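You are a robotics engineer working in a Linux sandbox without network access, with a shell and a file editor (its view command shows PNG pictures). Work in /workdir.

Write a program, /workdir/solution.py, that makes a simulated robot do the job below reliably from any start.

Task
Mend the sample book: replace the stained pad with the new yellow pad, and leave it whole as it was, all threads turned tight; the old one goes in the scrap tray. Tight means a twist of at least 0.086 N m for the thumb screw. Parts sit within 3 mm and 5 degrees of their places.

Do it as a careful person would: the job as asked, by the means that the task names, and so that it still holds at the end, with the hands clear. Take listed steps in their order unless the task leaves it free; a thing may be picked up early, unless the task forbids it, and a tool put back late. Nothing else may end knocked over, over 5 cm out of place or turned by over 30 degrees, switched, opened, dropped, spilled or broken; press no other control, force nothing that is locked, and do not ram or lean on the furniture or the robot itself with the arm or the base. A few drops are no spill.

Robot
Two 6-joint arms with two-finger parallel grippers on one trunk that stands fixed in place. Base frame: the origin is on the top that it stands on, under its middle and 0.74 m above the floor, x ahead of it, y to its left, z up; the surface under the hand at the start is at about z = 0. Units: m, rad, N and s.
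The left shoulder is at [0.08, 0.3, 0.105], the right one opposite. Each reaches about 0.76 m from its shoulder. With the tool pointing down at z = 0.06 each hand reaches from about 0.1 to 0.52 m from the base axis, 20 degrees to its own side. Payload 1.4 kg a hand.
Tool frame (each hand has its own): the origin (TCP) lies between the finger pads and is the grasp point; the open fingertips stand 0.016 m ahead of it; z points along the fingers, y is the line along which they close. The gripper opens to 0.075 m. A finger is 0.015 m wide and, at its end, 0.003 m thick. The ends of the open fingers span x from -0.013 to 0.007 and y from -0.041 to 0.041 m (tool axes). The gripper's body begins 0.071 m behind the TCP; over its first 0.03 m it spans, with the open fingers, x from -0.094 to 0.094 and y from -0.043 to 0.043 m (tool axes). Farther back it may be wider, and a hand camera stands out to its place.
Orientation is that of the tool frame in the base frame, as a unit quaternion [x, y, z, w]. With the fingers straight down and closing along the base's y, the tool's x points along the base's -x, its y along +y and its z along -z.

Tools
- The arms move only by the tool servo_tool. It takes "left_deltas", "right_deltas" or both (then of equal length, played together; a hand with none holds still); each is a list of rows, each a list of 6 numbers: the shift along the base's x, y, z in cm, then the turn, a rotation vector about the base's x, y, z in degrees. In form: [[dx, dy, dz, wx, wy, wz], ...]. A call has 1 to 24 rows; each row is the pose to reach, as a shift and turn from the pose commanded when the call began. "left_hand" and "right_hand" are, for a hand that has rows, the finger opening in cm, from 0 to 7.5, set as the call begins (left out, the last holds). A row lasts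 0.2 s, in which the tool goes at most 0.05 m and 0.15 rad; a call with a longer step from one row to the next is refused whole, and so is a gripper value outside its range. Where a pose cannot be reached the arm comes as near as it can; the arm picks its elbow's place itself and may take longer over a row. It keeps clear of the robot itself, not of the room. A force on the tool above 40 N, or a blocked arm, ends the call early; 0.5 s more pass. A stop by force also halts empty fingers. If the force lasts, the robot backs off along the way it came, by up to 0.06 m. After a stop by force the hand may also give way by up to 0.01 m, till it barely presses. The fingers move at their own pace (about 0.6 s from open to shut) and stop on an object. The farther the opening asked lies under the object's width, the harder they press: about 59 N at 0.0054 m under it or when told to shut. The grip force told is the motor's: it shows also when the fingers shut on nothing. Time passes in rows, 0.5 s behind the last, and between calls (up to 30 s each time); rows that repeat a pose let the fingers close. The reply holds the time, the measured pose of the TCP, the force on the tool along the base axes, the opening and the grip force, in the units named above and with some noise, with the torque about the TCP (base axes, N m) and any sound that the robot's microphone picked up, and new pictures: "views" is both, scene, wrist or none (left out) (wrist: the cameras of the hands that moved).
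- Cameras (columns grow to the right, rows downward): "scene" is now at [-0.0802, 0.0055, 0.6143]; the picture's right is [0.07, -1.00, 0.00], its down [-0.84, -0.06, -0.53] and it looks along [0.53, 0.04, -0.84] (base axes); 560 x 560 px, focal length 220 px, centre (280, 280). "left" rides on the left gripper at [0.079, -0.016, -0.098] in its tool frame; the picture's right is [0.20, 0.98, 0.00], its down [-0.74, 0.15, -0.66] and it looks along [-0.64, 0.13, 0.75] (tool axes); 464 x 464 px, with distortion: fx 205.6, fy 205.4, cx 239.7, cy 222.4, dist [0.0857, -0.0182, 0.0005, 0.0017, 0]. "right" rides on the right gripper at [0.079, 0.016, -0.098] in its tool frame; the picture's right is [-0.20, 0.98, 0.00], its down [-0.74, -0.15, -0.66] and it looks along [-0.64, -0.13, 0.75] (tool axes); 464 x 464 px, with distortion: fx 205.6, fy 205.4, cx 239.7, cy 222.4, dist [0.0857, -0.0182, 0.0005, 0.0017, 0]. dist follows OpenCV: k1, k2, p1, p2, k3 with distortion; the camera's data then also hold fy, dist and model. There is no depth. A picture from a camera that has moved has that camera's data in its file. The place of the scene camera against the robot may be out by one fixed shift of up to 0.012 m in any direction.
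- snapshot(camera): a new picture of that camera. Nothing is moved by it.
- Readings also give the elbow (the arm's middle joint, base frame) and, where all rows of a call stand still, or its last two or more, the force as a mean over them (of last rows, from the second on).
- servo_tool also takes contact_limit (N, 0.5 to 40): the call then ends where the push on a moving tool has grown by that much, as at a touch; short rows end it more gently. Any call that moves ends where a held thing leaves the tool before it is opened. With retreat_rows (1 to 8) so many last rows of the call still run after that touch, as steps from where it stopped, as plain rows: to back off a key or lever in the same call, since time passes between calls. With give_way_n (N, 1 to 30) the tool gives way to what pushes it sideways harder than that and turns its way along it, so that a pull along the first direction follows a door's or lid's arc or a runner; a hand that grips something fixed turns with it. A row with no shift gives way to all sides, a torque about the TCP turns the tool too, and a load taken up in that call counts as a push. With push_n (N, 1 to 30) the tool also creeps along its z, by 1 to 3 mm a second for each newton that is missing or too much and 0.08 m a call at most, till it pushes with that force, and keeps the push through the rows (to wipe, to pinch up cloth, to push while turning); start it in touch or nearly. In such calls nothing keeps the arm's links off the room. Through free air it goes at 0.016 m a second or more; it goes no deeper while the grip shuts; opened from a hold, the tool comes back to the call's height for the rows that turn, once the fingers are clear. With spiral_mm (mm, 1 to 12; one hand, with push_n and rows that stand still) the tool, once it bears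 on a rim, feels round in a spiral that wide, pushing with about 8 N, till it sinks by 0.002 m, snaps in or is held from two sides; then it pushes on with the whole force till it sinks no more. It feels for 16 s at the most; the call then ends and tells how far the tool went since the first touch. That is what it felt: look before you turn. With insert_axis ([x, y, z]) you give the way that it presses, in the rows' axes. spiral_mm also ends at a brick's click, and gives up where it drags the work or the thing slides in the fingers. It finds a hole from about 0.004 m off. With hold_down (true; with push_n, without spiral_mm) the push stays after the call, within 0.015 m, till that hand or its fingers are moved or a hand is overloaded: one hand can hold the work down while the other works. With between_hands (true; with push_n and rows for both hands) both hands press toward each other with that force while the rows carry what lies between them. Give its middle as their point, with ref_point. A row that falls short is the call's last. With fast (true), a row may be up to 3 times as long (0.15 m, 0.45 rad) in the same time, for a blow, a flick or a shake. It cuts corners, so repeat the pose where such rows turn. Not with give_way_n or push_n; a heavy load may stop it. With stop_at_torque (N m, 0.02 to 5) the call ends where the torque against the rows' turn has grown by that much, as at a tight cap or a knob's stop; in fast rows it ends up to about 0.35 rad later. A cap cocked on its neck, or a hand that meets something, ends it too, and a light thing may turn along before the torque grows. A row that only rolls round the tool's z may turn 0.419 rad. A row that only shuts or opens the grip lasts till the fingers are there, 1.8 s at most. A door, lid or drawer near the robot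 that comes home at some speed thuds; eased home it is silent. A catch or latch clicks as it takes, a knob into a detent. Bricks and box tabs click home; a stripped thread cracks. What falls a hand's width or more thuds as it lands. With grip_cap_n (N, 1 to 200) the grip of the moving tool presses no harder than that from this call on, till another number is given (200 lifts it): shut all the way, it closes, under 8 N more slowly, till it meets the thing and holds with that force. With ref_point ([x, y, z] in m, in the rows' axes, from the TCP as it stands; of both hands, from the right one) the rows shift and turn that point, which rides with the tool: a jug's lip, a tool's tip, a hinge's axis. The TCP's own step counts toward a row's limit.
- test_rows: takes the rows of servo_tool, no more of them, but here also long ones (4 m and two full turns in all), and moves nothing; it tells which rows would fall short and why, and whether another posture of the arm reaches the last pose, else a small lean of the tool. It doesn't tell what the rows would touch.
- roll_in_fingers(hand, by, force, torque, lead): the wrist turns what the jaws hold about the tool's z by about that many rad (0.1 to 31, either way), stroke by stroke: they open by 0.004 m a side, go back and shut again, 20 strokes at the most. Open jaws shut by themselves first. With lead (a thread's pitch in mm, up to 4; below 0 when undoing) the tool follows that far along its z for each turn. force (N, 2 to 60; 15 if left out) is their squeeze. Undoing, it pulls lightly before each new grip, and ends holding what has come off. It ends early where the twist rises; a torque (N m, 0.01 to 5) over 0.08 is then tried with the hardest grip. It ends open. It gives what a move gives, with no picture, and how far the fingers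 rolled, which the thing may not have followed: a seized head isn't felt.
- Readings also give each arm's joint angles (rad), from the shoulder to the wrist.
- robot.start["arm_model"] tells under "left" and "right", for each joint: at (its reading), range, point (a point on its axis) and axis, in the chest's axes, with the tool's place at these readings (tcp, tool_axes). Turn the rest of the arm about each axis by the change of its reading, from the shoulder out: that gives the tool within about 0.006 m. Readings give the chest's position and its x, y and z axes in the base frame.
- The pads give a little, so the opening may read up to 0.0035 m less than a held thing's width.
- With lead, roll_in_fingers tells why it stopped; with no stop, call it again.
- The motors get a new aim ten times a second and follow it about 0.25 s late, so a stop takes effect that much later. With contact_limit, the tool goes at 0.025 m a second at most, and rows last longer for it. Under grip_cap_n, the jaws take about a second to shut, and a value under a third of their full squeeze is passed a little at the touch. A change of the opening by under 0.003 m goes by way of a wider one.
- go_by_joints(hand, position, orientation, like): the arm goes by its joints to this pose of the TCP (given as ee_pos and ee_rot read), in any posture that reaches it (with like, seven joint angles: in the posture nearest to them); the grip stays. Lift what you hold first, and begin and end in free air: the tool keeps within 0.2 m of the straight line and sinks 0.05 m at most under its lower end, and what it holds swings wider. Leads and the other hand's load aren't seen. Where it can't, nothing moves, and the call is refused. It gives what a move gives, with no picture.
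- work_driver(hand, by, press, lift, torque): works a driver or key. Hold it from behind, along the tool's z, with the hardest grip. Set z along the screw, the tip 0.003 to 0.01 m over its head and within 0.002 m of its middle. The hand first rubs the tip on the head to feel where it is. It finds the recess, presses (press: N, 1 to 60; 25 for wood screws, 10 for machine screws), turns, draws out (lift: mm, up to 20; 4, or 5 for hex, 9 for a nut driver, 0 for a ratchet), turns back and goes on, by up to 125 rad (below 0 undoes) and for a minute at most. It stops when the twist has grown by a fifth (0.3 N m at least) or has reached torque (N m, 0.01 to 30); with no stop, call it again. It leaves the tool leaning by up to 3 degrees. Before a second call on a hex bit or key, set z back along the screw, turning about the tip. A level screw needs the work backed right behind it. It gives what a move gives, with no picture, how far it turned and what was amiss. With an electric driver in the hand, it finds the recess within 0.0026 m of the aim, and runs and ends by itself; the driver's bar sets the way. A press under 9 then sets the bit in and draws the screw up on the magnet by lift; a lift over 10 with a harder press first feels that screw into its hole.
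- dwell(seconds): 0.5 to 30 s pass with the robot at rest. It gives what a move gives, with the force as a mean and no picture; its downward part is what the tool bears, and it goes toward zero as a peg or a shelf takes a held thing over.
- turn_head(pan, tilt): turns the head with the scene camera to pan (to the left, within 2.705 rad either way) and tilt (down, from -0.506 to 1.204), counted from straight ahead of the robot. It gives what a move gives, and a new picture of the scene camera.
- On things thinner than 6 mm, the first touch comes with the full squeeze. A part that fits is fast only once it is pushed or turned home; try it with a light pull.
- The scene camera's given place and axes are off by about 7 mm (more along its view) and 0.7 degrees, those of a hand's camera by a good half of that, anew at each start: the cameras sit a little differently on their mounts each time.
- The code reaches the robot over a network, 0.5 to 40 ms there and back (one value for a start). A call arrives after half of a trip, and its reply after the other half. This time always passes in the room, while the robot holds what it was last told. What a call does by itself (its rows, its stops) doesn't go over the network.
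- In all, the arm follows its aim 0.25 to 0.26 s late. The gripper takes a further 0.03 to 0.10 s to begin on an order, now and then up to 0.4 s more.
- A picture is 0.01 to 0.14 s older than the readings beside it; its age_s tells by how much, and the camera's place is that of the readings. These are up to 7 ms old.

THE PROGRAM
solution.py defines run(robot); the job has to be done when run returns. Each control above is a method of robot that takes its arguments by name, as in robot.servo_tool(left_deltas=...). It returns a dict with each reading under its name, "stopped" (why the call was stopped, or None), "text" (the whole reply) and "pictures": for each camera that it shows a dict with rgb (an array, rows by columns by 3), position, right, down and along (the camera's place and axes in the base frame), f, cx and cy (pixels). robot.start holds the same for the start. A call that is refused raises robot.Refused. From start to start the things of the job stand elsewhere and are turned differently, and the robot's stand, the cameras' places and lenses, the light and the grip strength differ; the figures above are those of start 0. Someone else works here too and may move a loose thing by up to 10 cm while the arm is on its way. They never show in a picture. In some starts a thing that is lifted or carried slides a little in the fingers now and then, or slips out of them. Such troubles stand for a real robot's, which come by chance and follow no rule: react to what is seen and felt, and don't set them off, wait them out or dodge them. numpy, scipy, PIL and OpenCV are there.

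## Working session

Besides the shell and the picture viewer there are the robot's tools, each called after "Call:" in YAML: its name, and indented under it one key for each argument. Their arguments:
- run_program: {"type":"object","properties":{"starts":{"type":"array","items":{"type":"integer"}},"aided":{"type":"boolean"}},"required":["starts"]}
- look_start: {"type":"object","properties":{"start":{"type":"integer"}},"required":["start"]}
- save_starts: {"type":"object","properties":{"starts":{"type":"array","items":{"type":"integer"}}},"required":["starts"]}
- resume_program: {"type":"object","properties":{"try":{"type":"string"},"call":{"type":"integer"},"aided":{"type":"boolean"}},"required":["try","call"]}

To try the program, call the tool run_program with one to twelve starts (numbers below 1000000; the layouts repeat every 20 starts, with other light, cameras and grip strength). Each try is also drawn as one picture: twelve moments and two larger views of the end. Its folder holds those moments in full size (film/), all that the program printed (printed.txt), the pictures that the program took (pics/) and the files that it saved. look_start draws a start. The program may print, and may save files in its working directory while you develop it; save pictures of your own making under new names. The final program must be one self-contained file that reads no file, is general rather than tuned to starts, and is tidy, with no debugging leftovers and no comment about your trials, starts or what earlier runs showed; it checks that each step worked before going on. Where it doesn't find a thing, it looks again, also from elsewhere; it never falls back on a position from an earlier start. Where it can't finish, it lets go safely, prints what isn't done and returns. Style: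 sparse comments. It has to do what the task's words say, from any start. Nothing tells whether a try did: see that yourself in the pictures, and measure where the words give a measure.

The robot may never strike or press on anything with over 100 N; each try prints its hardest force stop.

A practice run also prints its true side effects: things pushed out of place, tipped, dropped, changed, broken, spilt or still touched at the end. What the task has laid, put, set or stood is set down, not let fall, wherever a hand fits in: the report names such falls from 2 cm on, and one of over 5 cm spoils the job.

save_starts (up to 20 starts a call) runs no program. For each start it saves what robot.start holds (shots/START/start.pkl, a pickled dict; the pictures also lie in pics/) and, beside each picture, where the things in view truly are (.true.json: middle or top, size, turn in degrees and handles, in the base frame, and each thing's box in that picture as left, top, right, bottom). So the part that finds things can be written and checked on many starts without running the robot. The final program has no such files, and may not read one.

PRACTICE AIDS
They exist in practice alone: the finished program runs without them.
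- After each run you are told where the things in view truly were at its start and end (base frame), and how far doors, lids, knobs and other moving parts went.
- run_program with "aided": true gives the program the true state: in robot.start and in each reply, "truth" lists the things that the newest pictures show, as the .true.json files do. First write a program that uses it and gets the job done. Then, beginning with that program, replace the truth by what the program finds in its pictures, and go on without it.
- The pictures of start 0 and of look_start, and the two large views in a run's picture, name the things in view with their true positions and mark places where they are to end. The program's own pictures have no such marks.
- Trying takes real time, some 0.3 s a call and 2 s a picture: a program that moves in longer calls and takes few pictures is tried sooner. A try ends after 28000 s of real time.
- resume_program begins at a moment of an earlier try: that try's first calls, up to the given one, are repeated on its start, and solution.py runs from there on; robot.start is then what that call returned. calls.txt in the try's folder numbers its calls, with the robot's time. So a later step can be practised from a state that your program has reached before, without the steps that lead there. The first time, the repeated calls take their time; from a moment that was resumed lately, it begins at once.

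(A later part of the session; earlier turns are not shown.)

```bash
cd /workdir; cat src/c_vision.py; cat tmp/he.py
```

```text
from b_model import *
# ---------------------------------------------------------------- seeing

# how far an edge is sought, and the misfit that counts as usual (px), stage by stage
NEAR = ((3, 0.8), (2, 0.5), (1.5, 0.35))
WIDE = ((8, 3), (5, 1.5)) + NEAR
FAR = ((24, 6), (20, 5), (12, 3)) + WIDE
NUDGES = np.array(list(product((-1, 0, 1), repeat=2)))
CONTRAST, RIMS = 0.6, 800


class View:
    def __init__(self, picture):
        self.rgb = picture['rgb'].astype(np.float32)
        self.shade = shade(cv2.GaussianBlur(self.rgb, (0, 0), 0.8))
        self.size = np.array(self.rgb.shape[1::-1])
        self.f = np.array([picture['f'], picture.get('fy', picture['f'])])
        self.centre = np.array([picture['cx'], picture['cy']]) - 0.5
        self.dist = np.array(picture.get('dist', np.zeros(5)), float)
        axes = np.array([picture['right'], picture['down'], picture['along']]).T
        self.pose = self.told = frame(Rotation.from_matrix(axes).as_matrix(), picture['position'])

    def bend(self, p):
        k1, k2, p1, p2, k3 = self.dist
        x, y = p[..., 0], p[..., 1]
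        r = np.minimum(x * x + y * y, 3.5)
        g = 1 + r * (k1 + r * (k2 + r * k3))
        return np.stack([x * g + 2 * p1 * x * y + p2 * (r + 2 * x * x),
                         y * g + p1 * (r + 2 * y * y) + 2 * p2 * x * y], -1)

    def pixel(self, X):
        Y = (X - self.pose[:3, 3]) @ self.pose[:3, :3]
        return self.bend(Y[..., :2] / np.maximum(Y[..., 2:], 1e-3)) * self.f + self.centre

    def ray(self, uv):
        want = (uv - self.centre) / self.f
        p = want.copy()
        for _ in range(8):
            p += 0.9 * (want - self.bend(p))
        d = np.concatenate([p, np.ones_like(p[..., :1])], -1) @ self.pose[:3, :3].T
        return d / np.linalg.norm(d, axis=-1, keepdims=True)

    def inside(self, uv, rim=4):
        return ((uv > rim) & (uv < self.size - 1 - rim)).all(-1)

    def normals(self, X, along):
        t = self.pixel(X + 0.01 * along) - self.pixel(X)
        return t[:, ::-1] * [-1, 1] / (np.linalg.norm(t, axis=1)[:, None] + 1e-12)


def sample(image, uv):
    n = uv.size // 2
    grid = np.zeros((n // 1000 + 1, 1000, 2), np.float32)
    grid.reshape(-1, 2)[:n] = uv.reshape(-1, 2)
    out = cv2.remap(image, grid, None, cv2.INTER_LINEAR, borderMode=cv2.BORDER_REPLICATE)
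    return out.reshape(-1, 3)[:n].reshape(*uv.shape[:-1], 3)


def pick(edges, which):
    return {key: value[which] for key, value in edges.items()}


def cast(eye, rays, bodies):
    """Depth, stuff and surface normal of the model along these rays."""
    shape, rays = rays.shape[:-1], rays.reshape(-1, 3)
    depth, stuff, facing = np.full(len(rays), np.inf), np.full(len(rays), -1), np.zeros((len(rays), 3))
    for body in bodies:
        R = body.pose[:3, :3]
        origin, local = carry(inv(body.pose), eye), rays @ R
        for solid in body.solids:
            t, face = solid.hit(origin, local)
            m = t < depth
            depth[m], stuff[m], facing[m] = t[m], solid.stuff, solid.planes[face[m], :3] @ R.T
    return depth.reshape(shape), stuff.reshape(shape), facing.reshape(*shape, 3)


def relief(bodies):
    """Gives a function that tells by how much points clear the tops of the bodies."""
    rays = grid(400, 500, 2) - 50 * UP
    rays /= np.linalg.norm(rays, axis=1)[:, None]
    top = (50 + cast(50 * UP, rays, bodies)[0] * rays[:, 2]).reshape(501, 401)

    def room(pose, points):
        X = carry(pose, points)
        column, row = (X[:, :2] / MM / 2 + [200.5, 250.5]).astype(int).clip(0, [400, 500]).T
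        return X[:, 2] - top[row, column]
    return room


def outline(view, bodies, wanted, step=3., margin=2.5):
    """Points on the visible outlines of the wanted bodies, step pixels apart, with the stuff on either side."""
    parts = []
    for k, body in enumerate(wanted):
        eye = carry(inv(body.pose), view.pose[:3, 3])
        for solid in (s for s in body.solids if s.trust):
            front = (solid.planes[:, :3] @ eye + solid.planes[:, 3] > 0)[solid.sides]
            m = (front.sum(1) == 1)[solid.edge]
            parts.append((carry(body.pose, solid.points[m]), solid.runs[m] @ body.pose[:3, :3].T,
                          np.full(m.sum(), k), np.full(m.sum(), solid.trust), np.full(m.sum(), solid.stuff),
                          40 * len(parts) + solid.group[m]))
    E = dict(zip(('X', 'along', 'body', 'trust', 'own', 'edge'), map(np.concatenate, zip(*parts))))
    E['uv'] = view.pixel(E['X'])
    E = pick(E, view.inside(E['uv'], 6) & ((E['X'] - view.pose[:3, 3]) @ view.pose[:3, 2] > 0.02))
    way = np.linalg.norm(view.pixel(E['X'] + E['along']) - E['uv'], axis=1).cumsum()
    E = pick(E, np.diff(way // step, prepend=0) > 0)
    E['n'] = view.normals(E['X'], E['along'])
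    across = np.array([-margin, -0.3, 0.3, margin])[:, None]
    depth, stuff, facing = cast(view.pose[:3, 3], view.ray(E['uv'][:, None] + across * E['n'][:, None]), bodies)
    E['sides'] = stuff[:, 1:3]
    E['clean'] = ((facing[:, [0, 3]] * facing[:, [1, 2]]).sum(-1) > 0.7).all(1)
    ok = (stuff[:, 0] == stuff[:, 1]) & (stuff[:, 2] == stuff[:, 3]) & (stuff[:, 1] != stuff[:, 2])
    nearer = np.linalg.norm(E['X'] - view.pose[:3, 3], axis=1)[:, None] - depth[:, 1:3]
    ok &= (nearer < np.where(E['sides'] == E['own'][:, None], 12, 3) * MM).all(1)
    ok &= (E['sides'] == E['own'][:, None]).any(1) & ((stuff >= 0) & (stuff != STUFF['hand'])).all(1)
    return pick(E, ok)


def seek(view, E, reach):
    """How far along its normal each edge point is found in the picture (px), and how clearly."""
    tangent = E['n'][:, None, ::-1] * [1, -1]
    want = SHADES[E['sides'][:, 1]] - SHADES[E['sides'][:, 0]]
    want /= (want ** 2).sum(1)[:, None]

    def profile(offsets):
        uv = E['uv'][:, None] + offsets[..., None] * E['n'][:, None]
        return sum(sample(view.rgb, uv + k * tangent) for k in (-1, 0, 1)) / 3

    s = np.arange(-reach - 1.5, reach + 1.51, 0.5)
    level = (shade(profile(s[None])) * want[:, None]).sum(-1)
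    rise = (level[:, 6:] - level[:, :-6]).clip(0, 1)
    best = (rise * np.exp(-0.5 * (s[3:-3] / (reach + 1)) ** 2)).argmax(1)
    offset, rise = s[3:-3][best], rise[np.arange(len(best)), best]
    if reach > 3:
        return offset, rise * (rise > 0.3)
    for _ in range(3):
        rgb = profile(offset[:, None] + np.arange(-2.5, 2.51, 0.5))
        light = rgb ** 2.2
        a, b = light[:, :2].mean(1)[:, None], light[:, -2:].mean(1)[:, None]
        mix = ((light - a) * (b - a)).sum(-1) / (((b - a) ** 2).sum(-1) + 1e-6)
        step = (0.5 - mix[:, 1:-1]).sum(1) * 0.5
        offset = offset + step.clip(-1, 1)
    a, b = rgb[:, :2].mean(1), rgb[:, -2:].mean(1)
    good = (((shade(b) - shade(a)) * want).sum(1) > 0.3) & (np.abs(step) < 0.3)
    good &= (np.abs(mix - 0.5).max(1) < 1) & (np.abs(offset) < reach + 0.5)
    return offset, good * (np.linalg.norm(b - a, axis=1) / 50).clip(0, 1) * np.where(E['clean'], 1, 0.4)


def slopes(view, E, pivot):
    """Change of each edge point along its normal for a small shift, and turn about pivot, of what it lies on."""
    G = np.stack([((view.pixel(E['X'] + 1e-5 * a) - E['uv']) * E['n']).sum(1) / 1e-5 for a in np.eye(3)], 1)
    return np.hstack([G, np.cross(E['X'] - pivot, G)])


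def solve(J, r, weight, info, pull, scale):
    """Robust least squares with a prior; gives the step, its covariance and what is left."""
    d = np.zeros(J.shape[1])
    for k in np.geomspace(4, 1, 8):
        Jw = J.T * (weight / (1 + ((r - J @ d) / (scale * k)) ** 2) ** 2 / (2 * scale) ** 2)
        H = Jw @ J + info
        d = np.linalg.solve(H, Jw @ r + info @ pull)
    return d, np.linalg.inv(H), r - J @ d


def agreement(view, E, uv, normals):
    """How well the colours beside the edge points would suit the model if the points lay at uv."""
    want = SHADES[E['sides'][:, 1]] - SHADES[E['sides'][:, 0]]
    got = sample(view.shade, uv + 2 * normals) - sample(view.shade, uv - 2 * normals)
    return ((1 - ((got - want) ** 2).sum(-1) / (want ** 2).sum(1)).clip(0, 1) * view.inside(uv)).mean(-1)


def thin(E, most):
    return pick(E, slice(None, None, len(E['X']) // most + 1))


def swing_camera(view, bodies, wanted, turn):
    """Tries turns of the camera up to this angle and keeps the one that suits the picture best."""
    E = thin(outline(view, bodies, wanted, 6), 300)
    if len(E['X']) < 10:
        return
    eye, R = view.pose[:3, 3], view.pose[:3, :3]
    steps = np.arange(-turn, turn + 1e-6, 0.015)
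    turns = [rot(R @ [a, b, c]) for a in steps for b in steps for c in np.arange(-0.6 * turn, 0.61 * turn, 0.03)]
    score = agreement(view, E, view.pixel((E['X'] - eye) @ np.array(turns) + eye), E['n'])
    view.pose = frame(turns[score.argmax()] @ R, eye)


def fit(view, cov, bodies, wanted, riding=(), swing=0., stages=WIDE):
    """Fits the camera, and those wanted bodies that have a covariance, to the picture.

    riding are the bodies that move with the camera. Returns how well the result suits the picture."""
    loose = [b for b in wanted if b.cov is not None]
    start, priors = view.pose, [b.pose for b in loose]
    links = np.eye(6 + 6 * len(loose))
    for i, b in enumerate(loose):
        if b.holder in loose:
            k = loose.index(b.holder)
            links[6 * i + 6:6 * i + 12, 6 * k + 6:6 * k + 12] = lever(b.pose[:3, 3] - b.holder.pose[:3, 3])
    info = np.linalg.inv(links @ block_diag(cov, *[b.cov for b in loose]) @ links.T)

    def ride(before):
        step = view.pose @ inv(before)
        for b in riding:
            b.pose = step @ b.pose
        priors[:] = [step @ p if b in riding else p for b, p in zip(loose, priors)]

    if swing:
        swing_camera(view, bodies, [b for b in wanted if b not in riding], swing)
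        ride(start)
    for reach, scale in stages:
        E = outline(view, bodies, wanted, 5 if reach > 2 else 3, 0.7 * reach if reach > 8 else 2.5)
        r, weight = seek(view, E, reach)
        alike = np.bincount(E['edge'], weight, 1)[E['edge']]
        J = np.zeros((len(r), len(info)))
        J[:, :6] = -slopes(view, E, view.pose[:3, 3]) * ~np.array([b in riding for b in wanted])[E['body'], None]
        for i, b in enumerate(loose):
            m = E['body'] == wanted.index(b)
            J[m, 6 * i + 6:6 * i + 12] = slopes(view, pick(E, m), b.pose[:3, 3])
        pull = np.concatenate([gap(start, view.pose)] + [gap(p, b.pose) for p, b in zip(priors, loose)])
        d, post, left = solve(J, r, 2 * weight * E['trust'] / (1 + alike / max(4, 2 * reach)), info, pull, scale)
        for i, b in enumerate(loose):
            b.pose = moved(b.pose, d[6 * i + 6:6 * i + 12])
        before, view.pose = view.pose, moved(view.pose, d[:6])
        ride(before)
    found = (weight > 0) & (np.abs(left) < 1)
    view.edges = dict(E, found=found, left=left)  # dev
    for k, b in enumerate(wanted):
        m, across = E['body'] == k, np.abs(E['along'] @ b.pose[:3, :2]).argmax(1) == 0
        shares = [1.5 * found[part].mean() for part in (m & across, m & ~across) if part.sum() > 12]
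        b.seen = min([found[m].sum() / max(m.sum(), 1), *shares])
        b.shown = m.sum()  # dev
    fixed = ~np.array([b in riding for b in wanted])[E['body']]
    view.seen = max(found[m].sum() / (m.sum() + 5) for m in (fixed, E['body'] == 0))
    view.cov, alike = post[:6, :6], np.bincount(E['edge'], minlength=1)[E['edge']]
    merit = (weight > 0) * E['trust'] / (1 + (left / 0.6) ** 2) / (1 + alike / 8)
    return merit.sum() - 0.25 * (pull - d) @ info @ (pull - d)


def best_fit(view, bodies, wanted, riding, ways):
    """Fits in each way (handicap, covariance, swing, stages), keeps the best result and tells which that was."""
    def state():
        return [dict(vars(x)) for x in (view, *bodies)]

    def restore(saved):
        for x, values in zip((view, *bodies), saved):
            vars(x).update(values)

    start, merits, states = state(), [], []
    for handicap, cov, swing, stages in ways:
        restore(start)
        merits.append(fit(view, cov, bodies, wanted, riding, swing, stages) - handicap)
        states.append(state())
    restore(states[np.argmax(merits)])
    view.merits = merits  # dev
    return np.argmax(merits)


def far_edge(view, bodies, screw, axis):
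    """Shifts a held screw along the axis to suit the far edge of its head, which no shadow blurs."""
    start, weight = screw.pose, []
    for reach in (5, 3, 3, 2):
        E = outline(view, bodies, [screw], 1.)
        E = pick(E, (E['X'] - carry(screw.pose, screw.middle)) @ axis < -7 * MM)
        if len(E['X']) < 5:
            break
        r, weight = seek(view, E, reach)
        shifts = r / (slopes(view, E, np.zeros(3))[:, :3] @ axis)
        clear = weight > 0
        screw.pose = frame(p=axis * np.median(shifts[clear] if clear.sum() >= 5 else shifts)) @ screw.pose
    if np.count_nonzero(weight) < 5:
        screw.pose = start


def find_bore(view, mouth):
    """Where the dark bore of a post shows, as a shift in the pose that its mouth should have; None if it does not."""
    turns, shifts = np.arange(16) * np.pi / 8, grid(2, 2, 0.1)
    spokes = np.c_[np.cos(turns), np.sin(turns), 0 * turns] * MM
    bore, rim = (sample(view.rgb, view.pixel(carry(mouth, shifts[:, None] + r * spokes)))[..., :2].sum(-1) + 10
                 for r in (1.4, 2.5))
    rise = np.log(rim / bore)
    score = np.tanh(rise / 0.2).mean(1) + 2 * np.minimum(rise[:, :8], rise[:, 8:]).clip(-1, 0.4).mean(1)
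    return shifts[score > score.max() - 0.05].mean(0) if score.max() > 0.7 else None


def finger_edges(view, opening):
    X, along = [], []
    for side in (-1, 1):
        for a, b, n in FINGER_EDGES:
            a, b = ((np.array(p) * MM + [0, opening / 2, 0]) * [1, side, 1] for p in (a, b))
            X.append(a + (np.arange(n)[:, None] + 1) / (n + 1) * (b - a))
            along.append(np.tile(side * (b - a), (n, 1)))
    X, along = np.vstack(X), np.vstack(along)
    return dict(X=X, uv=view.pixel(X), n=view.normals(X, along), clean=np.ones(len(X), bool),
                sides=np.tile([STUFF['hand'], STUFF['air']], (len(X), 1)))


def find_mount(shots, told):
    """The hand camera's true pose in the tool frame, from pictures of the empty fingers and their openings."""
    poses = [view.pose for view, _ in shots]
    shifts = np.mgrid[-18:19, -18:19].reshape(2, -1).T
    score = 0
    for view, opening in shots:
        view.pose = told
        E = finger_edges(view, opening)
        uv = E['uv'] + shifts[:, None]
        rise = sample(view.shade, uv + 1.5 * E['n']) - sample(view.shade, uv - 1.5 * E['n'])
        score = score + rise[..., 2].clip(-0.1, 0.12).mean(1)
    mount = told @ frame(p=np.r_[-shifts[score.argmax()] * 0.125 / view.f, 0])
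    info = np.zeros((7, 7))
    info[:6, :6], info[6, 6] = np.linalg.inv(spread(3.5, 0.3)), 0.15 ** -2
    for reach, scale in ((5, 2), (4, 1.5), (3, 1), (2, 0.5), (2, 0.3), (1.5, 0.25)):
        parts = []
        for view, opening in shots:
            view.pose = mount
            E = finger_edges(view, opening)
            parts.append((np.c_[-slopes(view, E, mount[:3, 3]), np.ones(len(E['X']))], *seek(view, E, reach)))
        J, r, weight = map(np.concatenate, zip(*parts))
        mount = moved(mount, solve(J, r, weight, info, np.r_[gap(told, mount), 0], scale)[0][:6])
    for (view, _), pose in zip(shots, poses):
        view.pose = pose
    return mount


def sweep(view, backdrop, bodies, poses, shifts):
    """Tries the bodies at each pose with each shift; gives (score, pose) of the best shift for each pose."""
    keep, found = [b.pose for b in bodies], []
    for pose in poses:
        for b, p in zip(bodies, keep):
            b.pose = pose @ inv(keep[0]) @ p
        E = thin(outline(view, backdrop + bodies, bodies, 3), 150)
        if len(E['X']) > 5:
            score = agreement(view, E, view.pixel(E['X'] + shifts[:, None]), E['n'])
            found.append((score.max(), frame(p=shifts[score.argmax()]) @ pose))
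    for b, p in zip(bodies, keep):
        b.pose = p
    return sorted(found, key=lambda f: -f[0])


class Clue:
    """How much each pixel of a picture has a thing's colour where the other bodies have not, from -1 to 1."""

    def __init__(self, view, others, thing):
        self.view, self.thing, self.own, self.light = view, thing, thing.solids[0].stuff, np.log(view.rgb + 15)
        rays = view.ray(np.dstack(np.meshgrid(*map(np.arange, view.size))).astype(float))
        depth, behind, _ = cast(view.pose[:3, 3], rays, others)
        self.spots = view.pose[:3, 3] + rays * np.minimum(depth, 9)[..., None]
        board = np.vstack([view.shade[behind == STUFF['board']], SHADES[STUFF['board']]])
        red, yellow, light = np.moveaxis(view.shade - np.percentile(board, [30, 30, 80], 0).diagonal(), -1, 0)
        fade = (0.11 - light).clip(0.1)         # colours pale toward the brightness of the lit board
        if self.own == STUFF['red']:
            proof, alike = ((red - yellow / 2) / fade - 0.8) / 0.3, ['red']
        else:
            proof = np.minimum(yellow / fade - np.where(behind == STUFF['table'], 2.5, 1.9), red / fade + 0.3) / 0.5
            alike = ['yellow', 'brass', 'punch']
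        blind = np.isin(behind, [-1, STUFF['hand'], *(STUFF[name] for name in alike)])
        self.proof = proof.clip(-1, 1) * (cv2.dilate(blind.astype(np.uint8), np.ones((3, 3))) == 0)

    def evidence(self, pose):
        """The pixels that the thing would cover at this pose."""
        corners = [carry(pose, solid.corners) for solid in self.thing.solids]
        shapes = [cv2.convexHull((self.view.pixel(X).clip(-500, 1000) * 16).astype(np.int32)) for X in corners]
        ends = np.vstack(shapes)[:, 0] // 16
        (x0, y0), (x1, y1) = ends.min(0).clip(0, self.view.size - 1), (ends.max(0) + 2).clip(1, self.view.size)
        mask = np.zeros((y1 - y0, x1 - x0), np.uint8)
        for solid, shape in zip(self.thing.solids, shapes):
            cv2.fillConvexPoly(mask, shape - np.int32([x0, y0]) * 16, int(solid.stuff == self.own), shift=4)
        in_front = self.spots[y0:y1, x0:x1, 2] > corners[0][:, 2].max()
        return self.proof[y0:y1, x0:x1][(mask > 0) & ~in_front]

    def rims(self, pose):
        """The share of a screw head's edges that the picture shows at this pose, give or take a pixel."""
        view, head = self.view, self.thing.solids[0]
        front = (head.planes @ np.r_[carry(inv(pose), view.pose[:3, 3]), 1] > 0)[head.sides]
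        round_face = (np.abs(head.planes[:, 2]) > 0.5)[head.sides].any(1)
        shown = (front.any(1) & (round_face | ~front.all(1)))[head.edge]
        X = carry(pose, head.points[shown])
        uv, across = view.pixel(X) + NUDGES[:, None], view.normals(X, head.runs[shown] @ pose[:3, :3].T)
        step = np.linalg.norm(sample(self.light, uv + across) - sample(self.light, uv - across), axis=-1)
        return (step / CONTRAST).clip(0, 1).mean(1).max()


def settle(thing, pose, room):
    """The pose in which the thing comes to rest from this one."""
    for limit in (0.2, 0.2, 0.1, 0.05):
        middle = frame(p=carry(pose, thing.middle))
        x, y, _ = carry(inv(middle) @ pose, thing.skin).T
        dz, *turn = linprog([1, 0, 0], -np.c_[np.ones(len(x)), y, -x], room(pose, thing.skin),
                            bounds=[(None, None), (-limit, limit), (-limit, limit)]).x
        pose = middle @ frame(rot([*turn, 0]), UP * dz) @ inv(middle) @ pose
    return pose


def hunt(clues, thing, room, places, luck):
    """The pose that covers most of the thing's colour: one of the places, or one that lies on the other bodies."""
    is_screw = isinstance(thing, Screw)
    if is_screw:
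        rocking, attitudes = 0.4, [(0, 180), (0, 0), *product(range(0, 360, 20), (25, 51, 90))]
    else:
        rocking, attitudes = 0.2, product(range(-70, 71, 10), (0,))
    attitudes = [rot(UP * yaw * DEG) @ rot([0, tip * DEG, 0]) for yaw, tip in attitudes]

    def worth(pose):
        return sum(clue.evidence(pose).sum() + (RIMS * clue.rims(pose) if is_screw else 0) for clue in clues)

    def rated(R, middle):
        pose = frame(R, middle - R @ thing.middle)
        pose = raised(pose, -room(pose, thing.skin).min())
        unsteady = -0.995 < R[2, 2] < -0.35
        return worth(pose) * (1 - 8 * carry(pose, thing.middle)[2]) * (1 - 0.1 * unsteady), pose

    def climb(found, size, rocking):
        for _ in range(12):
            d = luck.normal(size=5) * size * (luck.random(5) < 0.6)
            R, middle = found[1][:3, :3], carry(found[1], thing.middle)
            other = rated(rot(d[2:] * [rocking, rocking, 0.4]) @ R, middle + np.r_[d[:2], 0] * thing.width / 3)
            found = other if other[0] > found[0] else found
        return found

    def best(found, count):
        return sorted(found, key=lambda f: -f[0])[:count]

    spots = np.vstack([clue.spots[cv2.erode(clue.proof, np.ones((3, 3))) > 0.5] for clue in clues])
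    spots = spots[np.linalg.norm(spots - thing.pose[:3, 3], axis=1) < 0.3]
    if not len(spots):
        return None
    found = best([rated(attitudes[k % len(attitudes)], spot) for k, spot in enumerate(luck.choice(spots, 700))], 8)
    for size in (1, 0.7, 0.5):
        found = best([climb(f, size, rocking) for f in found], 8)
    found += [climb(climb(rated(R, carry(found[0][1], thing.middle)), 0.4, 0), 0.25, 0) for R in attitudes]
    for size, keep in zip(np.geomspace(0.5, 0.04, 20), np.geomspace(24, 3, 20).astype(int)):
        found = [climb(f, size, rocking) for f in best(found, keep)]
    rivals = [(worth(pose), pose) for _, pose in found]
    rivals += [(1.04 * worth(pose), pose) for pose in (settle(thing, pose, room) for _, pose in found)]
    rivals += [(1.06 * worth(frame(p=shift) @ pose), pose) for pose in places for shift in grid(2, 2, 1)]
    return best(rivals, 1)[0][1]
import sys; sys.path.insert(0,'/workdir')
from off import *
import c_vision, time
from multiprocessing import Pool
H=pickle.load(open('/workdir/tmp/hunts.pkl','rb'))
def setup(h):
    clues=[]
    for L in h['Ls']:
        v=mkview(L); bs=scene(L); thing=bs[h['k']]; others=[b for b in bs if b is not thing]
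        clues.append(Clue(v,others+[make_hand(v.pose@inv(L['mount']),L['opening'],1.2)],thing))
    thing.pose=frame(p=np.r_[L['tool'][:2,3],.02]); seat=thing.on_post(THREAD)
    places=[raised(bs[1].pose@seat,dz*MM) for dz in (0,4,-3)]+[thing.hole]
    return clues,thing,relief(others),places
def one(job):
    i,seed,env=job; h=H[i]; vars(c_vision).update(env); t0=time.time()
    pose=hunt(*setup(h),np.random.default_rng(seed))
    return i,np.linalg.norm((pose@[0,0,.0025,1])[:3]*1000-h['true']),tilt(pose)/DEG,time.time()-t0
if __name__=='__main__':
    which=eval(sys.argv[1]) if sys.argv[1]!='all' else range(len(H))
    for env in sys.argv[2:]:
        with Pool() as p: out=p.map(one,[(i,1,eval(env)) for i in which],1)
        bad=[o for o in out if o[1]>2.5 or abs(o[2]-H[o[0]]['tilt'])>15]
        print(env,'bad',len(bad),'of',len(out),'median err %.2f'%np.median([o[1] for o in out]),'s %.1f'%np.mean([o[3] for o in out]))
        print('   ',' '.join(f'#{i}:{e:.1f}/{t:.0f}v{H[i]["tilt"]}' for i,e,t,_ in bad),flush=True)
```

```bash
cd /workdir; cat tmp/hr.py; nproc; cat src/f_job.py
```

```text
"""rim scores of the best pose in each attitude"""
import sys; sys.path.insert(0,'/workdir'); sys.path.insert(0,'/workdir/tmp')
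from he import *
def one(i):
    h=H[i]; clues,thing,room,places=setup(h); c0=c_vision.CONTRAST
    def rated(R,mid):
        pose=frame(R,np.r_[mid,.03]-R@thing.middle); return raised(pose,-room(pose,thing.skin).min())
    att=[(0,180),(0,0),*product(range(0,360,15),(25,49,70,90,111))]; res=[]
    def both(P): 
        r=[]
        for c in (.2,.35,.6): c_vision.CONTRAST=c; r.append(sum(cl.rims(P) for cl in clues))
        return [sum(cl.evidence(P).sum() for cl in clues),*r]
    def ev(P): return sum(cl.evidence(P).sum() for cl in clues)
    for yaw,tip in att:
        R=rot(UP*yaw*DEG)@rot([0,tip*DEG,0]); mid=h['true'][:2]*MM; P=rated(R,mid); w=ev(P)
        for st in (4,2,2,1,.5):
            for d in ((1,0),(-1,0),(0,1),(0,-1)):
                m2=mid+np.array(d)*st*MM; P2=rated(R,m2); w2=ev(P2)
                if w2>w: mid,P,w=m2,P2,w2
        res.append([np.linalg.norm((P@[0,0,.0025,1])[:3]*1000-h['true']),tip,*both(P)])
    for P in places:
        P=max((frame(p=s)@P for s in grid(2,2,1)),key=ev); res.append([np.linalg.norm((P@[0,0,.0025,1])[:3]*1000-h['true']),0,*both(P)])
    return np.array(res)
if __name__=='__main__':
    with Pool() as p: out=p.map(one,range(len(H)),1)
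    pickle.dump(out,open('/workdir/tmp/hr.pkl','wb'))
    for c in range(3):
        for lam in (0,200,400,800,1600,3200):
            bad=[]
            for i,r in enumerate(out):
                b=r[np.argmax(r[:,2]+lam*r[:,3+c])]
                if b[0]>2.6 or abs(b[1]-H[i]['tilt'])>15: bad.append(i)
            print(c,lam,len(bad),bad)
2
from e_world import *
# ---------------------------------------------------------------- the job

CLEAR = 92 * MM             # height of the TCP at which the empty fingers pass over everything
CARRY = 54 * MM             # height of the underside of a carried thing
HOLD = 21.5 * MM            # of the TCP over the collar of a gripped screw
SQUEEZE = 26                # N; the fingers slip on a screw's head at about 0.011 N m for each newton
TIGHT = 0.12                # N m over the wrist's own friction
FIRST_TURN, LAST_TURNS = 100 * DEG, 25 * DEG
ROUGH, FINE = (1.2, 1.2, 2, 2, 2, 4), (0.3, 0.3, 1.5, 1.5, 1.5, 0.2)
LOOKOUTS = list(product((-60, 70), (-230, -80, 80, 230)))
# where a hole is sought in turn (mm along and across the camera's view, which judges distance worst)
AIMS = np.array([(0, 0), (8, 0), (-8, 0), (0, 7), (0, -7), (15, 0), (-15, 0), (8, 8), (-8, -8), (8, -8), (-8, 8),
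                 (22, 0), (-22, 0)]) / 10
CLEARINGS = [(-80, 50), (-80, -50), (70, 135), (70, -135)]


def screw_grip(screw, yaw):
    return frame(pointing(yaw), screw.pose[:3, 3] + UP * HOLD)


def flat_grip(side, lean, low, along=0.):
    """The tool in the frame of a pad or cover, gripping across it with the fingertips low over its underside."""
    R = pointing(side * np.pi / 2, lean)
    tips = np.array([[5 * MM, 0, TIP], [-8 * MM, 0, TIP]]) @ R.T
    return frame(R, [0, along - (R @ [-3 * MM, 0, 12 * MM])[1], low - tips[:, 2].min()])


def cheapest(options, works):
    """Of (cost, *option) tuples, the cheapest option that works, or None."""
    return next((option for _, *option in sorted(options, key=lambda o: o[0]) if works(*option)), None)


class Hands(World):
    """Moving, gripping and searching, whatever the thing."""

    def travel(self, arm, T, height=CLEAR, **options):
        """Goes up to this height, across, and down to T."""
        arm.rise(height - 3 * MM - arm.tool[2, 3], 0.01)
        arm.glide(raised(T, max(height - T[2, 3], 0)), 0.025, **options)
        if T[2, 3] < height:
            arm.glide(T, 0.01)

    def withdraw(self, arm):
        if not arm.away:
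            home = carry(self.base, np.array([0.27, arm.side * 0.35, 0.13]))
            self.travel(arm, frame(pointing(heading(self.base)), home), 0.105)
            arm.away = True

    def use(self, arm):
        """Clears the way for this arm."""
        self.withdraw(self.right if arm is self.left else self.left)
        arm.away = False
        return arm

    def begin(self, arm):
        """Finds the mount of the hand's camera and the arm's errors, on the way to the book."""
        self.use(arm).anchor()
        self.look(arm)
        for x, y, z, yaw in ((0, 190, 120, 20), (-20, 130, 110, 70), (0, 90, 110, 30)):
            arm.glide(frame(pointing(-arm.side * yaw * DEG), np.array([x, arm.side * y, z]) * MM))
            self.look(arm, empty=True)
        return self.board.seen > 0.5

    def survey(self, thing, spot):
        """Clues to a thing in pictures of a spot from three sides."""
        spot = np.r_[np.clip(spot, [-0.13, -0.33], [0.09, 0.33]), CLEAR]
        arm, clues = self.use(self.left if spot[1] > -0.02 else self.right), []
        for yaw in arm.bearing(spot) + arm.side * np.array([-60, 0, 60]) * DEG:
            self.travel(arm, frame(pointing(yaw), spot), opening=0.075)
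            view = self.look(arm)
            clues.append(Clue(view, self.known() + view.hands, thing))
        return clues

    def locate(self, thing):
        """Finds a thing that is lost, first where it was last, then all over the board."""
        if not thing.lost:
            return
        is_screw, last = thing in self.screws, thing.pose[:2, 3]
        seat = thing.on_post(THREAD) if is_screw else thing.seat
        seats = [raised(self.book.pose @ seat, dz * MM) for dz in ((0, 4, -3) if is_screw else (0,))]
        places, room = seats + ([thing.hole] if is_screw else []), relief(self.known())
        for spot in [last, *sorted(np.array(LOOKOUTS) * MM, key=lambda spot: np.linalg.norm(spot - last))]:
            for _ in range(2):
                clues = self.survey(thing, spot)
                pose = hunt(clues, thing, room, places, self.luck)
                evidence = [] if pose is None else np.concatenate([clue.evidence(pose) for clue in clues])
                found = np.sum(evidence) > max(0.3 * np.count_nonzero(evidence), 200 if is_screw else 4000)
                self.hunted(clues, thing, pose, evidence)
                if not found or np.linalg.norm(pose[:2, 3] - spot) < 0.06:
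                    break
                spot = pose[:2, 3]
            if found:
                thing.pose, thing.lost, thing.sought, thing.holder = pose, False, True, None
                if any(pose is place for place in seats):
                    self.seat(thing, seat)
                return
        raise Trouble(f'the {thing.name} was not found')

    def lose(self, thing, why):
        thing.lost, thing.holder = True, None
        raise Trouble(f'the {thing.name} {why}')

    def shows(self, view, thing):
        """Whether the look has found the thing, by its edges or, since a screw's are faint, by its colour."""
        if thing not in self.screws:
            return thing.seen > (0.08 if thing is self.tray else 0.3)
        evidence = Clue(view, self.known(thing) + view.hands, thing).evidence(thing.pose)
        self.debug(f'shows {thing.seen:.2f} {evidence.sum():.0f}/{np.count_nonzero(evidence)}', thing, thing.pose)
        return thing.seen > 0.3 or evidence.sum() > max(0.5 * np.count_nonzero(evidence), 60)

    def confirm(self, view, thing):
        """Gives up a thing that the look did not show, unless a search has only just found it there."""
        sought, thing.sought = thing.sought, False
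        if not sought and not self.shows(view, thing):
            self.lose(thing, 'is not in its place')

    def look_at_book(self, loose=None, y=0., height=CLEAR):
        self.travel(self.use(self.left), frame(pointing(-90 * DEG), [0, y, height]), height, opening=0.075)
        return self.look(self.left, loose)

    def sight_posts(self, posts):
        """Corrects the book's pose by the bores of these posts, which have play in what lies on them."""
        info, pull = np.linalg.inv(spread([1, 1, 0], [0, 0, 0.7])), np.zeros(6)
        for x, y in sorted(posts):
            mouth = at(x, y, POST_TOP)
            view = self.look_at_book(y=min(y, 0) * MM)
            shift = find_bore(view, self.book.pose @ mouth)
            self.debug(f'bore {y} {shift if shift is None else shift * 1000}', self.book, np.eye(4))
            if shift is not None:
                J = lever(mouth[:3, 3])[:2] / (0.2 * MM)
                info, pull = info + J.T @ J, pull + J.T @ shift[:2] / (0.2 * MM)
        correction = moved(np.eye(4), np.linalg.solve(info, pull))
        self.book.pose = self.book.pose @ correction
        for thing in self.things:
            if thing.holder:
                self.seat(thing, inv(correction) @ thing.seat)

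    def mind_book(self):
        """Looks at the book from above and, if it has ridden up on its brackets, slides it back between them."""
        arm, book, grip = self.left, self.book, flat_grip(-1, 0, 27 * MM)
        for _ in range(6):
            self.look_at_book({book: ASKEW})
            self.debug('book', book, np.eye(4))
            if within(book.pose, np.eye(4), (3, 3, 1.9, 9, 9, 1.3)):
                break
            self.look(arm, {book: ASKEW})
            if relief(self.known())(book.pose @ grip, hand_points(68 * MM, 0.075)).min() < 0:
                break
            arm.glide(book.pose @ grip, 0.006)
            self.look(arm, {book: ASKEW})
            arm.trim(book.pose @ grip, ROUGH)
            arm.fingers(0, grip_cap_n=self.squeeze)
            self.look(arm, {book: ASKEW})
            self.debug('book gripped', book, np.eye(4))
            # a little past its place, for the posts have play in the pads
            past = moved(np.eye(4), gap(book.pose, np.eye(4)) * [-0.4, -0.4, 0, 0, 0, -0.4]) @ inv(book.pose) @ arm.tool
            arm.glide(past, 0.001)
            arm.trim(past, (0.8, 0.8, 5, 3, 3, 0.5), tries=6)
            arm.press(2 * MM)
            self.let_go(arm)
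            book.pose = np.eye(4)
        book.pose, self.jostled = at(*book.pose[:2, 3] / MM, 0, heading(book.pose)), True
        self.look(arm)

    def close_on(self, arm, thing, pose, tolerance, loose=None):
        """Brings the open fingers to pose(), which may change with each look, and shuts them."""
        for _ in range(4):
            self.look(arm, loose)
            if within(pose(), arm.tool, 1.5 * np.array(tolerance)):
                break
            if arm.trim(pose(), tolerance) and tolerance is ROUGH:
                break
        arm.fingers(0, grip_cap_n=self.squeeze)
        self.jostled = thing.holder is self.book
        if not -4 * MM < arm.opening - thing.width < 2 * MM:
            self.lose(thing, 'is not between the fingers as it should be')

    def hold(self, arm, thing):
        """Notes that the thing now rides in the fingers, which have centred and squared it."""
        grip = inv(arm.tool) @ thing.pose
        if thing not in self.screws:
            R = align(grip[:3, 0], grip[:3, 0] * [0, 1, 0]) @ grip[:3, :3]
        elif abs(grip[1, 2]) < 0.35:
            R = align(grip[:3, 2], grip[:3, 2] * [1, 0, 1]) @ grip[:3, :3]
        else:
            R = grip[:3, :3]
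        arm.held, arm.span, thing.holder = thing, arm.opening, None
        arm.grip = frame(R, carry(grip, thing.middle) * [1, 0, 1] - R @ thing.middle)

    def let_go(self, arm, spare=16 * MM):
        if arm.held:
            arm.play([arm.q])
        arm.held = None
        arm.fingers(arm.opening + spare)

    def offer(self, arm, goal, depth, tolerance, aim):
        """Brings the held thing over goal(), off by aim, and lowers it till it bears on a rim or has run the last
        depth of its way in a hole or on the posts. Returns the height that is left."""
        thing = arm.held
        ends = np.array([(0, 0, -SHANK)] if thing in self.screws else [(x, y, 0) for x, y in POSTS]) * MM
        key, hover = frame(p=ends.mean(0)), (5 if thing in self.screws else 3) * MM
        ahead = (goal() @ inv(arm.grip))[:3, 0] * [1, 1, 0]
        shift = (aim + [-0.15 if thing in self.screws else 0.35, 0]) @ [ahead, np.cross(UP, ahead)] * MM

        def height():
            return (carry(thing.pose, ends) - carry(goal(), ends))[:, 2].max()

        arm.rise(depth + hover - height(), 0.003)
        for _ in range(5):
            self.look(arm)
            tool, J, _ = arm.model(arm.q)
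            way = (lever((thing.pose @ key)[:3, 3] - tool[:3, 3]) @ J)[:3, 1]
            above = frame(p=shift + UP * depth + way / way[2] * hover) @ goal() @ key
            if within(above, thing.pose @ key, 1.3 * np.array(tolerance)):
                break
            if not within(above, thing.pose @ key, (4, 4, 4, 4, 4, 8)):
                arm.glide(raised(above, MM) @ inv(arm.grip @ key), 0.004)
            arm.trim(above, tolerance, arm.grip @ key)
        self.debug('above', thing, goal())
        if not within(above, thing.pose @ key, (4, 4, 4, 5, 5, 20)):
            raise Trouble(f'the {thing.name} could not be brought over its place')
        arm.press(height() - depth + min(depth, 4 * MM) + 3 * MM)
        self.jostled = True
        self.debug('pressed', thing, goal())
        if 2 * MM < height() < depth - MM:
            arm.glide(raised(goal(), -2 * MM) @ inv(arm.grip), 0.002)
        self.look(arm)
        self.debug('down', thing, goal())
        return height()


class Screwing(Hands):
    """The thumb screws: out of the posts, into the block, and back."""

    def swing_room(self, arm, screw):
        """The yaws between which the hand can turn about the screw's post."""
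        top = screw.on_post(THREAD)[:3, 3] + UP * HOLD
        yaws = arm.bearing(top) + np.arange(-100, 101, 10) * DEG
        good = np.r_[0, [arm.margin(frame(pointing(yaw), top)) > 0.04 for yaw in yaws], 0]
        runs = np.flatnonzero(np.diff(good)).reshape(-1, 2)
        if not len(runs):
            return 0., 0.
        first, last = runs[np.diff(runs).argmax()]
        return yaws[first], yaws[last - 1]

    def arm_for(self, screw):
        """The arm that turns this screw best, and the yaws between which it does."""
        arm, low, high = max(((arm, *self.swing_room(arm, screw)) for arm in self.arms),
                             key=lambda option: option[2] - option[1] + 0.15 * option[0].side)
        if high - low < 30 * DEG:
            raise Trouble(f'the {screw.name} is out of reach')
        return arm, low, high

    def swing(self, arm, tool, centre, angle, rise, step):
        """Turns the hand from the pose tool about the upright through centre."""
        path = [arm.q]
        for t in np.linspace(0, 1, int(abs(angle) / step) + 3)[1:]:
            T = frame(rot(UP * angle * t), centre + UP * rise * t) @ frame(p=-centre) @ tool
            path.append(arm.eased(T, path[-1], 0.02))
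        arm.follow(path[1:], fast=True)

    def regrip(self, arm, screw, yaw, tolerance=ROUGH):
        """Brings the open hand round a screw in its post to this yaw, and grips it."""
        centre = screw.pose[:3, 3]
        if arm.opening < 0.03:
< truncated lines 301-453 >
...            cost = base + 3 * up + 150 * (up > 6) + 60 * (aside > 0)
                options += [(cost + (0.04 - opening) / MM + 40 * (arm is not taker), arm, tool, opening)
                            for arm, opening in product(self.arms, hands) if skew < 0.3 or opening > 0.03]
        best = cheapest(options, lambda arm, tool, opening: room(tool, hands[opening]).min() > 0.5 * MM
                        and arm.reaches(tool, raised(tool, 25 * MM)))
        if not best:
            self.lose(screw, 'lies where the fingers cannot get at it')
        arm, tool, opening = best
        offset = tool[:3, 3] - middle

        def grip():
            return frame(tool[:3, :3], carry(screw.pose, screw.middle) + offset)

        self.travel(self.use(arm), raised(tool, 25 * MM), opening=opening)
        self.look(arm, {screw: SHIFTED})
        arm.glide(raised(grip(), 2 * MM), 0.005)
        self.close_on(arm, screw, grip, (0.7, 0.7, 0.8, 2, 2, 3))
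        self.look(arm)
        self.hold(arm, screw)
        self.debug(f'picked up, slant {np.arctan2(-arm.grip[0, 2], -arm.grip[2, 2]) / DEG:.0f} skew {arm.grip[1, 2]:.2f}', screw, np.eye(4))
        arm.rise(20 * MM)
        return arm

    def take_out(self, screw):
        """Brings the screw a step nearer to standing in the block, and tells whether it stands there."""
        def parked():
            return not screw.lost and not screw.holder and within(screw.pose, screw.hole, (4, 4, 1, 1, 1, 180))

        self.locate(screw)
        self.mind_book()
        if screw.holder:
            self.park(self.unscrew(screw), True)
        elif not parked():
            self.park(self.pick_up(screw), False)
        return parked()

    def start(self, screw):
        """Takes the screw from the block to its post, and tells whether its thread has taken."""
        if not self.take_out(screw):
            return False
        self.sight_posts([screw.post])
        arm, _, high = self.arm_for(screw)
        first = self.parking_grip(arm, screw, inv(frame(pointing(0.), UP * HOLD)))
        if first is None:
            raise Trouble(f'the {screw.name} is out of reach')

        def grip():
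            return frame(first[:3, :3], screw.pose[:3, 3] - first[:3, 2] * HOLD)

        self.travel(self.use(arm), raised(grip(), 12 * MM), opening=0.04)
        self.confirm(self.look(arm, {screw: SHIFTED}), screw)
        arm.glide(grip(), 0.005)
        self.close_on(arm, screw, grip, (0.6, 0.6, 1, 1.5, 1.5, 4))
        arm.press(1.5 * MM)
        self.look(arm)
        self.debug('gripped', screw, np.eye(4))
        self.hold(arm, screw)
        seat = screw.on_post(THREAD, high + heading(frame(pointing(0.)) @ arm.grip))
        depth = (POST_TOP + SHANK) * MM - seat[2, 3]
        self.convey(arm, raised(self.book.pose @ seat, 10 * MM))
        self.save('over' + screw.name[0])
        for _ in range(4):
            aim = AIMS[screw.offers % len(AIMS)]
            left = self.offer(arm, lambda: self.book.pose @ seat, depth, (0.3, 0.3, 1.5, 1.5, 1.5, 5), aim)
            screw.offers += 1
            self.swing(arm, raised(arm.tool, -6 * MM), carry(screw.pose, -UP * SHANK * MM), -FIRST_TURN, 0, 0.22)
            self.look(arm)
            self.debug('turned', screw, self.book.pose @ seat)
            if self.is_fast(arm, screw, screw.on_post(THREAD - FIRST_TURN / (2 * np.pi))):
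                return True
            if left > depth + 2 * MM:       # a touch this high shows that the screw has slid down in the fingers
                arm.grip = inv(arm.tool) @ raised(screw.pose, depth - left)
        self.park(arm, True)
        return False

    def screw_in(self, screw):
        """Runs the screw down in long strokes, then in short ones until the wrist feels it tight."""
        screw.started = screw.started and screw.holder or self.start(screw)
        if not screw.started:
            return False
        self.save('in' + screw.name[0])
        arm, low, high = self.arm_for(screw)
        self.use(arm)
        free, twists = 2 * np.pi * screw.turns - 40 * DEG, [0.08]
        count = int(np.ceil(free / (high - low)))
        for _ in range(count):
            self.regrip(arm, screw, high)
            self.turn(arm, screw, high, -free / count)
            twists.append(arm.twist)
            self.debug(f'twist {arm.twist}', screw, self.book.pose)
        yaw, felt = low, 0
        for stroke in range(60):
            if yaw - LAST_TURNS < low:
                yaw, self.squeeze = high, SQUEEZE * (1 if stroke < 30 else 1.5)
                self.regrip(arm, screw, yaw)
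            self.turn(arm, screw, yaw, -LAST_TURNS)
            yaw -= LAST_TURNS
            felt = felt + 1 if arm.twist > np.median(twists) + TIGHT else 0
            self.debug(f'short twist {arm.twist}', screw, self.book.pose)
            if felt == 2:
                break
        self.let_go(arm)
        self.squeeze = SQUEEZE
        arm.rise(15 * MM)
        self.seat(screw, screw.on_post(0))
        self.look(arm, {screw: SUNK})
        self.debug('tight', screw, self.book.pose)
        proud = screw.pose[2, 3] - COVER_TOP * MM
        if felt < 2 or proud > (2.8 if stroke < 3 else 4.2) * MM:
            screw.started = False
            self.seat(screw, screw.on_post(proud / PITCH))
            raise Trouble(f'the {screw.name} did not turn down tight')
        return True


class Job(Screwing):
    """The pads and the cover, and the job as a whole."""

    def __init__(self, robot):
        super().__init__(robot)
        self.squeeze = SQUEEZE

    def free_rests(self, thing):
        """The rests on which nothing else lies, the new pad's own last."""
        room = relief(self.known(thing))
        rests = [at(x, y, REST_TOP) for x, y in RESTS[1:] + RESTS[:1]]
        return [rest for rest in rests if room(rest, grid(40, 92, 3)).min() > -MM]

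    def plan_grip(self, thing, goals):
        """An arm, one of the goals, a grip and an opening with which the thing can be taken there."""
        room, options = relief(self.known(thing)), []
        hands = {opening: hand_points(thing.width, opening)
                 for opening in (0.075, thing.width + 10 * MM, thing.width + 6 * MM)}
        parting = hand_points(thing.width, thing.width + 8 * MM)
        lows = np.array((-3, -1, 0.7) if thing is self.cover else (3, 4.5)) * MM

        def strain(arm, pose, grip):
            """An unsteady arm matters most at the posts."""
            return (80 if np.linalg.norm(pose[:2, 3]) < 0.02 else 25) * arm.stretch(pose @ grip)

        for arm, side, lean, along in product(self.arms, (-1, 1), range(0, 28, 3), (0, -12, 12, -24, 24, -40, 40)):
            grips = [flat_grip(side, lean * DEG, low, along * MM) for low in lows]
            base = lean + abs(along) + (side == arm.side) + 8 * (arm is self.right) + strain(arm, thing.pose, grips[0])
            for k, goal in enumerate(goals if base < 200 else []):
                cost = base + 60 * k + strain(arm, goal, grips[0])
                options += [(cost + 8 * i + 6 * j, arm, goal, grip, opening)
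                            for (i, grip), (j, opening) in product(enumerate(grips), enumerate(hands))]

        def works(arm, goal, grip, opening):
            return (room(thing.pose @ grip, hands[opening]).min() > 0.5 * MM and room(goal @ grip, parting).min() > 0
                    and arm.reaches(*(raised(pose, height) @ grip for pose in (thing.pose, goal)
                                      for height in (0, CARRY + 3 * MM - pose[2, 3]))))

        return cheapest(options, works) or self.lose(thing, 'lies where the fingers cannot get at it')

    def pick(self, thing, goals):
        """Grips a pad or the cover and carries it over one of the goals; returns the arm and that goal."""
        arm, goal, grip, opening = self.plan_grip(thing, goals)
        loose = None if thing.holder else {thing: SHIFTED}
        self.travel(self.use(arm), thing.pose @ raised(grip, 22 * MM), opening=opening)
        self.confirm(self.look(arm, loose), thing)
        self.debug(f'found {thing.seen:.2f}', thing, np.eye(4))
        arm.glide(thing.pose @ grip, 0.006)
        self.close_on(arm, thing, lambda: thing.pose @ grip, (0.7, 1.5, 0.9, 1.5, 1, 0.7), loose)
        self.look(arm, loose)
        self.hold(arm, thing)
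        self.bring(arm, goal)
        return arm, goal

    def bring(self, arm, goal):
        """Lifts the held pad or cover and carries it, level, over goal."""
        thing = arm.held
        arm.rise(CARRY - carry(thing.pose, thing.skin)[:, 2].min(), 0.003)
        self.jostled = True
        self.look(arm)
        self.debug('lifted', thing, np.eye(4))
        arm.glide(raised(goal, CARRY - goal[2, 3]) @ inv(arm.grip), 0.02)

    def put_down(self, arm, goal):
        thing = arm.held
        self.look(arm)
        arm.glide(raised(goal, 8 * MM) @ inv(arm.grip), 0.006)
        self.look(arm)
        arm.trim(raised(goal, 6 * MM), (1.5, 1.5, 3, 1, 1, 1), arm.grip)
        arm.glide(raised(goal, -2.5 * MM) @ inv(arm.grip), 0.002)
        self.look(arm)
        self.debug('down', thing, goal)
        self.let_go(arm, 10 * MM)
        arm.rise(25 * MM)
        self.look(arm, {thing: ASKEW})
        self.debug(f'set {thing.seen:.2f}', thing, goal)
        if thing.seen < 0.2 or not within(thing.pose, goal, (10, 10, 3.5, 3, 6, 8)):
            self.lose(thing, 'does not lie where it was put')
        thing.pose = at(*thing.pose[:2, 3] / MM, goal[2, 3] / MM, heading(thing.pose))

    def take_off_cover(self):
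        self.locate(self.cover)
        self.mind_book()
        self.put_down(*self.pick(self.cover, self.free_rests(self.cover)))
        return True

    def locate_tray(self):
        """Checks the tray's place with the head's camera and, if it has changed, finds it closely with a hand's."""
        for arm in self.arms:
            self.withdraw(arm)
        view, tray = View(self.call('snapshot', camera='scene')['pictures']['scene']), self.tray
        view.pose = self.overview
        pose = self.find_tray(view, grid(126, 126, 3), range(-45, 46, 5))
        self.debug('scene tray', tray, pose)
        if tray.lost or not within(pose, tray.pose, (12, 12, 1, 1, 1, 8)):
            tray.pose, tray.lost = pose, True
            self.travel(self.use(self.right), frame(pointing(90 * DEG), pose[:3, 3] + [0, 0.02, 0.11]), opening=0.075)
            tray.pose = self.find_tray(self.look(self.right), grid(16, 16, 1), range(-8, 9))
            tray.lost, tray.sought = False, True

    def scrap(self):
        """Lays the stained pad in the tray."""
        def floor():
            return raised(self.tray.pose, (TRAY_FLOOR - BOARD_TOP) * MM)

        self.locate_tray()
        self.locate(self.old)
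        if within(inv(floor()) @ self.old.pose, np.eye(4), (18, 16, 3, 3, 6, 15)):
            return True
        self.mind_book()
        arm, _ = self.pick(self.old, [floor()])
        self.confirm(self.look(arm, {self.tray: SHIFTED}), self.tray)
        self.debug(f'tray {self.tray.seen:.2f}', self.tray, np.eye(4))
        self.put_down(arm, floor())
        return False

    def stack(self, thing):
        """Threads the new pad or the cover on the posts."""
        def goal():
            return raised(self.book.pose, level)

        level = thing.seat[2, 3]
        self.locate(thing)
        if not thing.holder:
            self.mind_book()
            self.sight_posts(POSTS)
            arm, _ = self.pick(thing, [goal()])
            self.save('over' + thing.name[0])
            if all(self.offer(arm, goal, POST_TOP * MM - level, FINE, aim) > 2 * MM for aim in AIMS[:5]):
                raise Trouble(f'the {thing.name} would not go on the posts')
            self.let_go(arm, 12 * MM)
            self.seat(thing, inv(self.book.pose) @ goal())
            arm.rise(20 * MM)
        self.look_at_book({thing: ASKEW}, height=80 * MM)
        self.debug(f'stacked {thing.seen:.2f}', thing, goal())
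        if thing.seen < 0.3 or not within(thing.pose, goal(), (3, 3, 2.8, 2.6, 3.2, 2.5)):
            self.lose(thing, 'does not sit on the posts')
        if thing is self.cover and thing.pose[2, 3] > level + 1.3 * MM:
            thing.holder = None
            raise Trouble('the cover lies on top of a post')
        return True

    def free_hand(self, arm):
        """Puts away what a hand still holds after a trouble."""
        thing = arm.held
        if thing in self.screws:
            if within(thing.pose, self.book.pose @ thing.on_post(THREAD), (3, 3, 5, 15, 15, 180)):
                arm.press(thing.pose[2, 3] - thing.on_post(THREAD)[2, 3] + 2 * MM)
                self.let_go(arm)
                thing.lost = True
            else:
                self.lay_down(arm)
        elif thing:
            rests = [rest for rest in self.free_rests(thing) if arm.reaches(rest @ inv(arm.grip))]
            if not rests:
                raise Trouble(f'there is no free rest for the {thing.name}')
            rest = min(rests, key=lambda rest: np.linalg.norm(rest[:3, 3] - thing.pose[:3, 3]))
            self.bring(arm, rest)
            self.put_down(arm, rest)
        elif arm.squeeze > 8 and arm.opening > 3 * MM:
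            self.let_go(arm, 10 * MM)

    def achieve(self, step, *arguments):
        """Repeats a step until it tells that it is done."""
        for _ in range(25):
            try:
                for arm in self.arms:
                    self.free_hand(arm)
                if step(*arguments):
                    return True
            except (Trouble, ValueError) as trouble:
                print(f'Trouble: {trouble}.')
        return False

    def lower_and_open(self, arm):
        if arm.held:
            arm.press(relief(self.known(arm.held))(arm.held.pose, arm.held.skin).min())
            self.let_go(arm, 10 * MM)

    def finish(self):
        for arm, action in product(self.arms, (self.free_hand, self.lower_and_open, self.withdraw)):
            try:
                action(arm)
            except Trouble as trouble:
                print(f'Trouble: {trouble}.')

    def steps(self):
        return [('find the work board', self.find_board),
                *((f'calibrate the {arm.name} arm', self.begin, arm) for arm in (self.right, self.left)),
                *((f'take out the {screw.name}', self.take_out, screw) for screw in self.screws),
                ('take off the cover', self.take_off_cover),
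                ('put the stained pad in the scrap tray', self.scrap),
                ('put on the new pad', self.stack, self.new),
                ('put on the cover', self.stack, self.cover),
                *((f'turn the {screw.name} tight', self.screw_in, screw) for screw in self.screws)]


def run(robot):
    job = Job(robot)
    steps = job.steps()
    while steps and job.achieve(*steps[0][1:]):
        steps.pop(0)
    job.finish()
    print('Not done: ' + '; '.join(step[0] for step in steps) + '.' if steps else 'The sample book is mended.')
```

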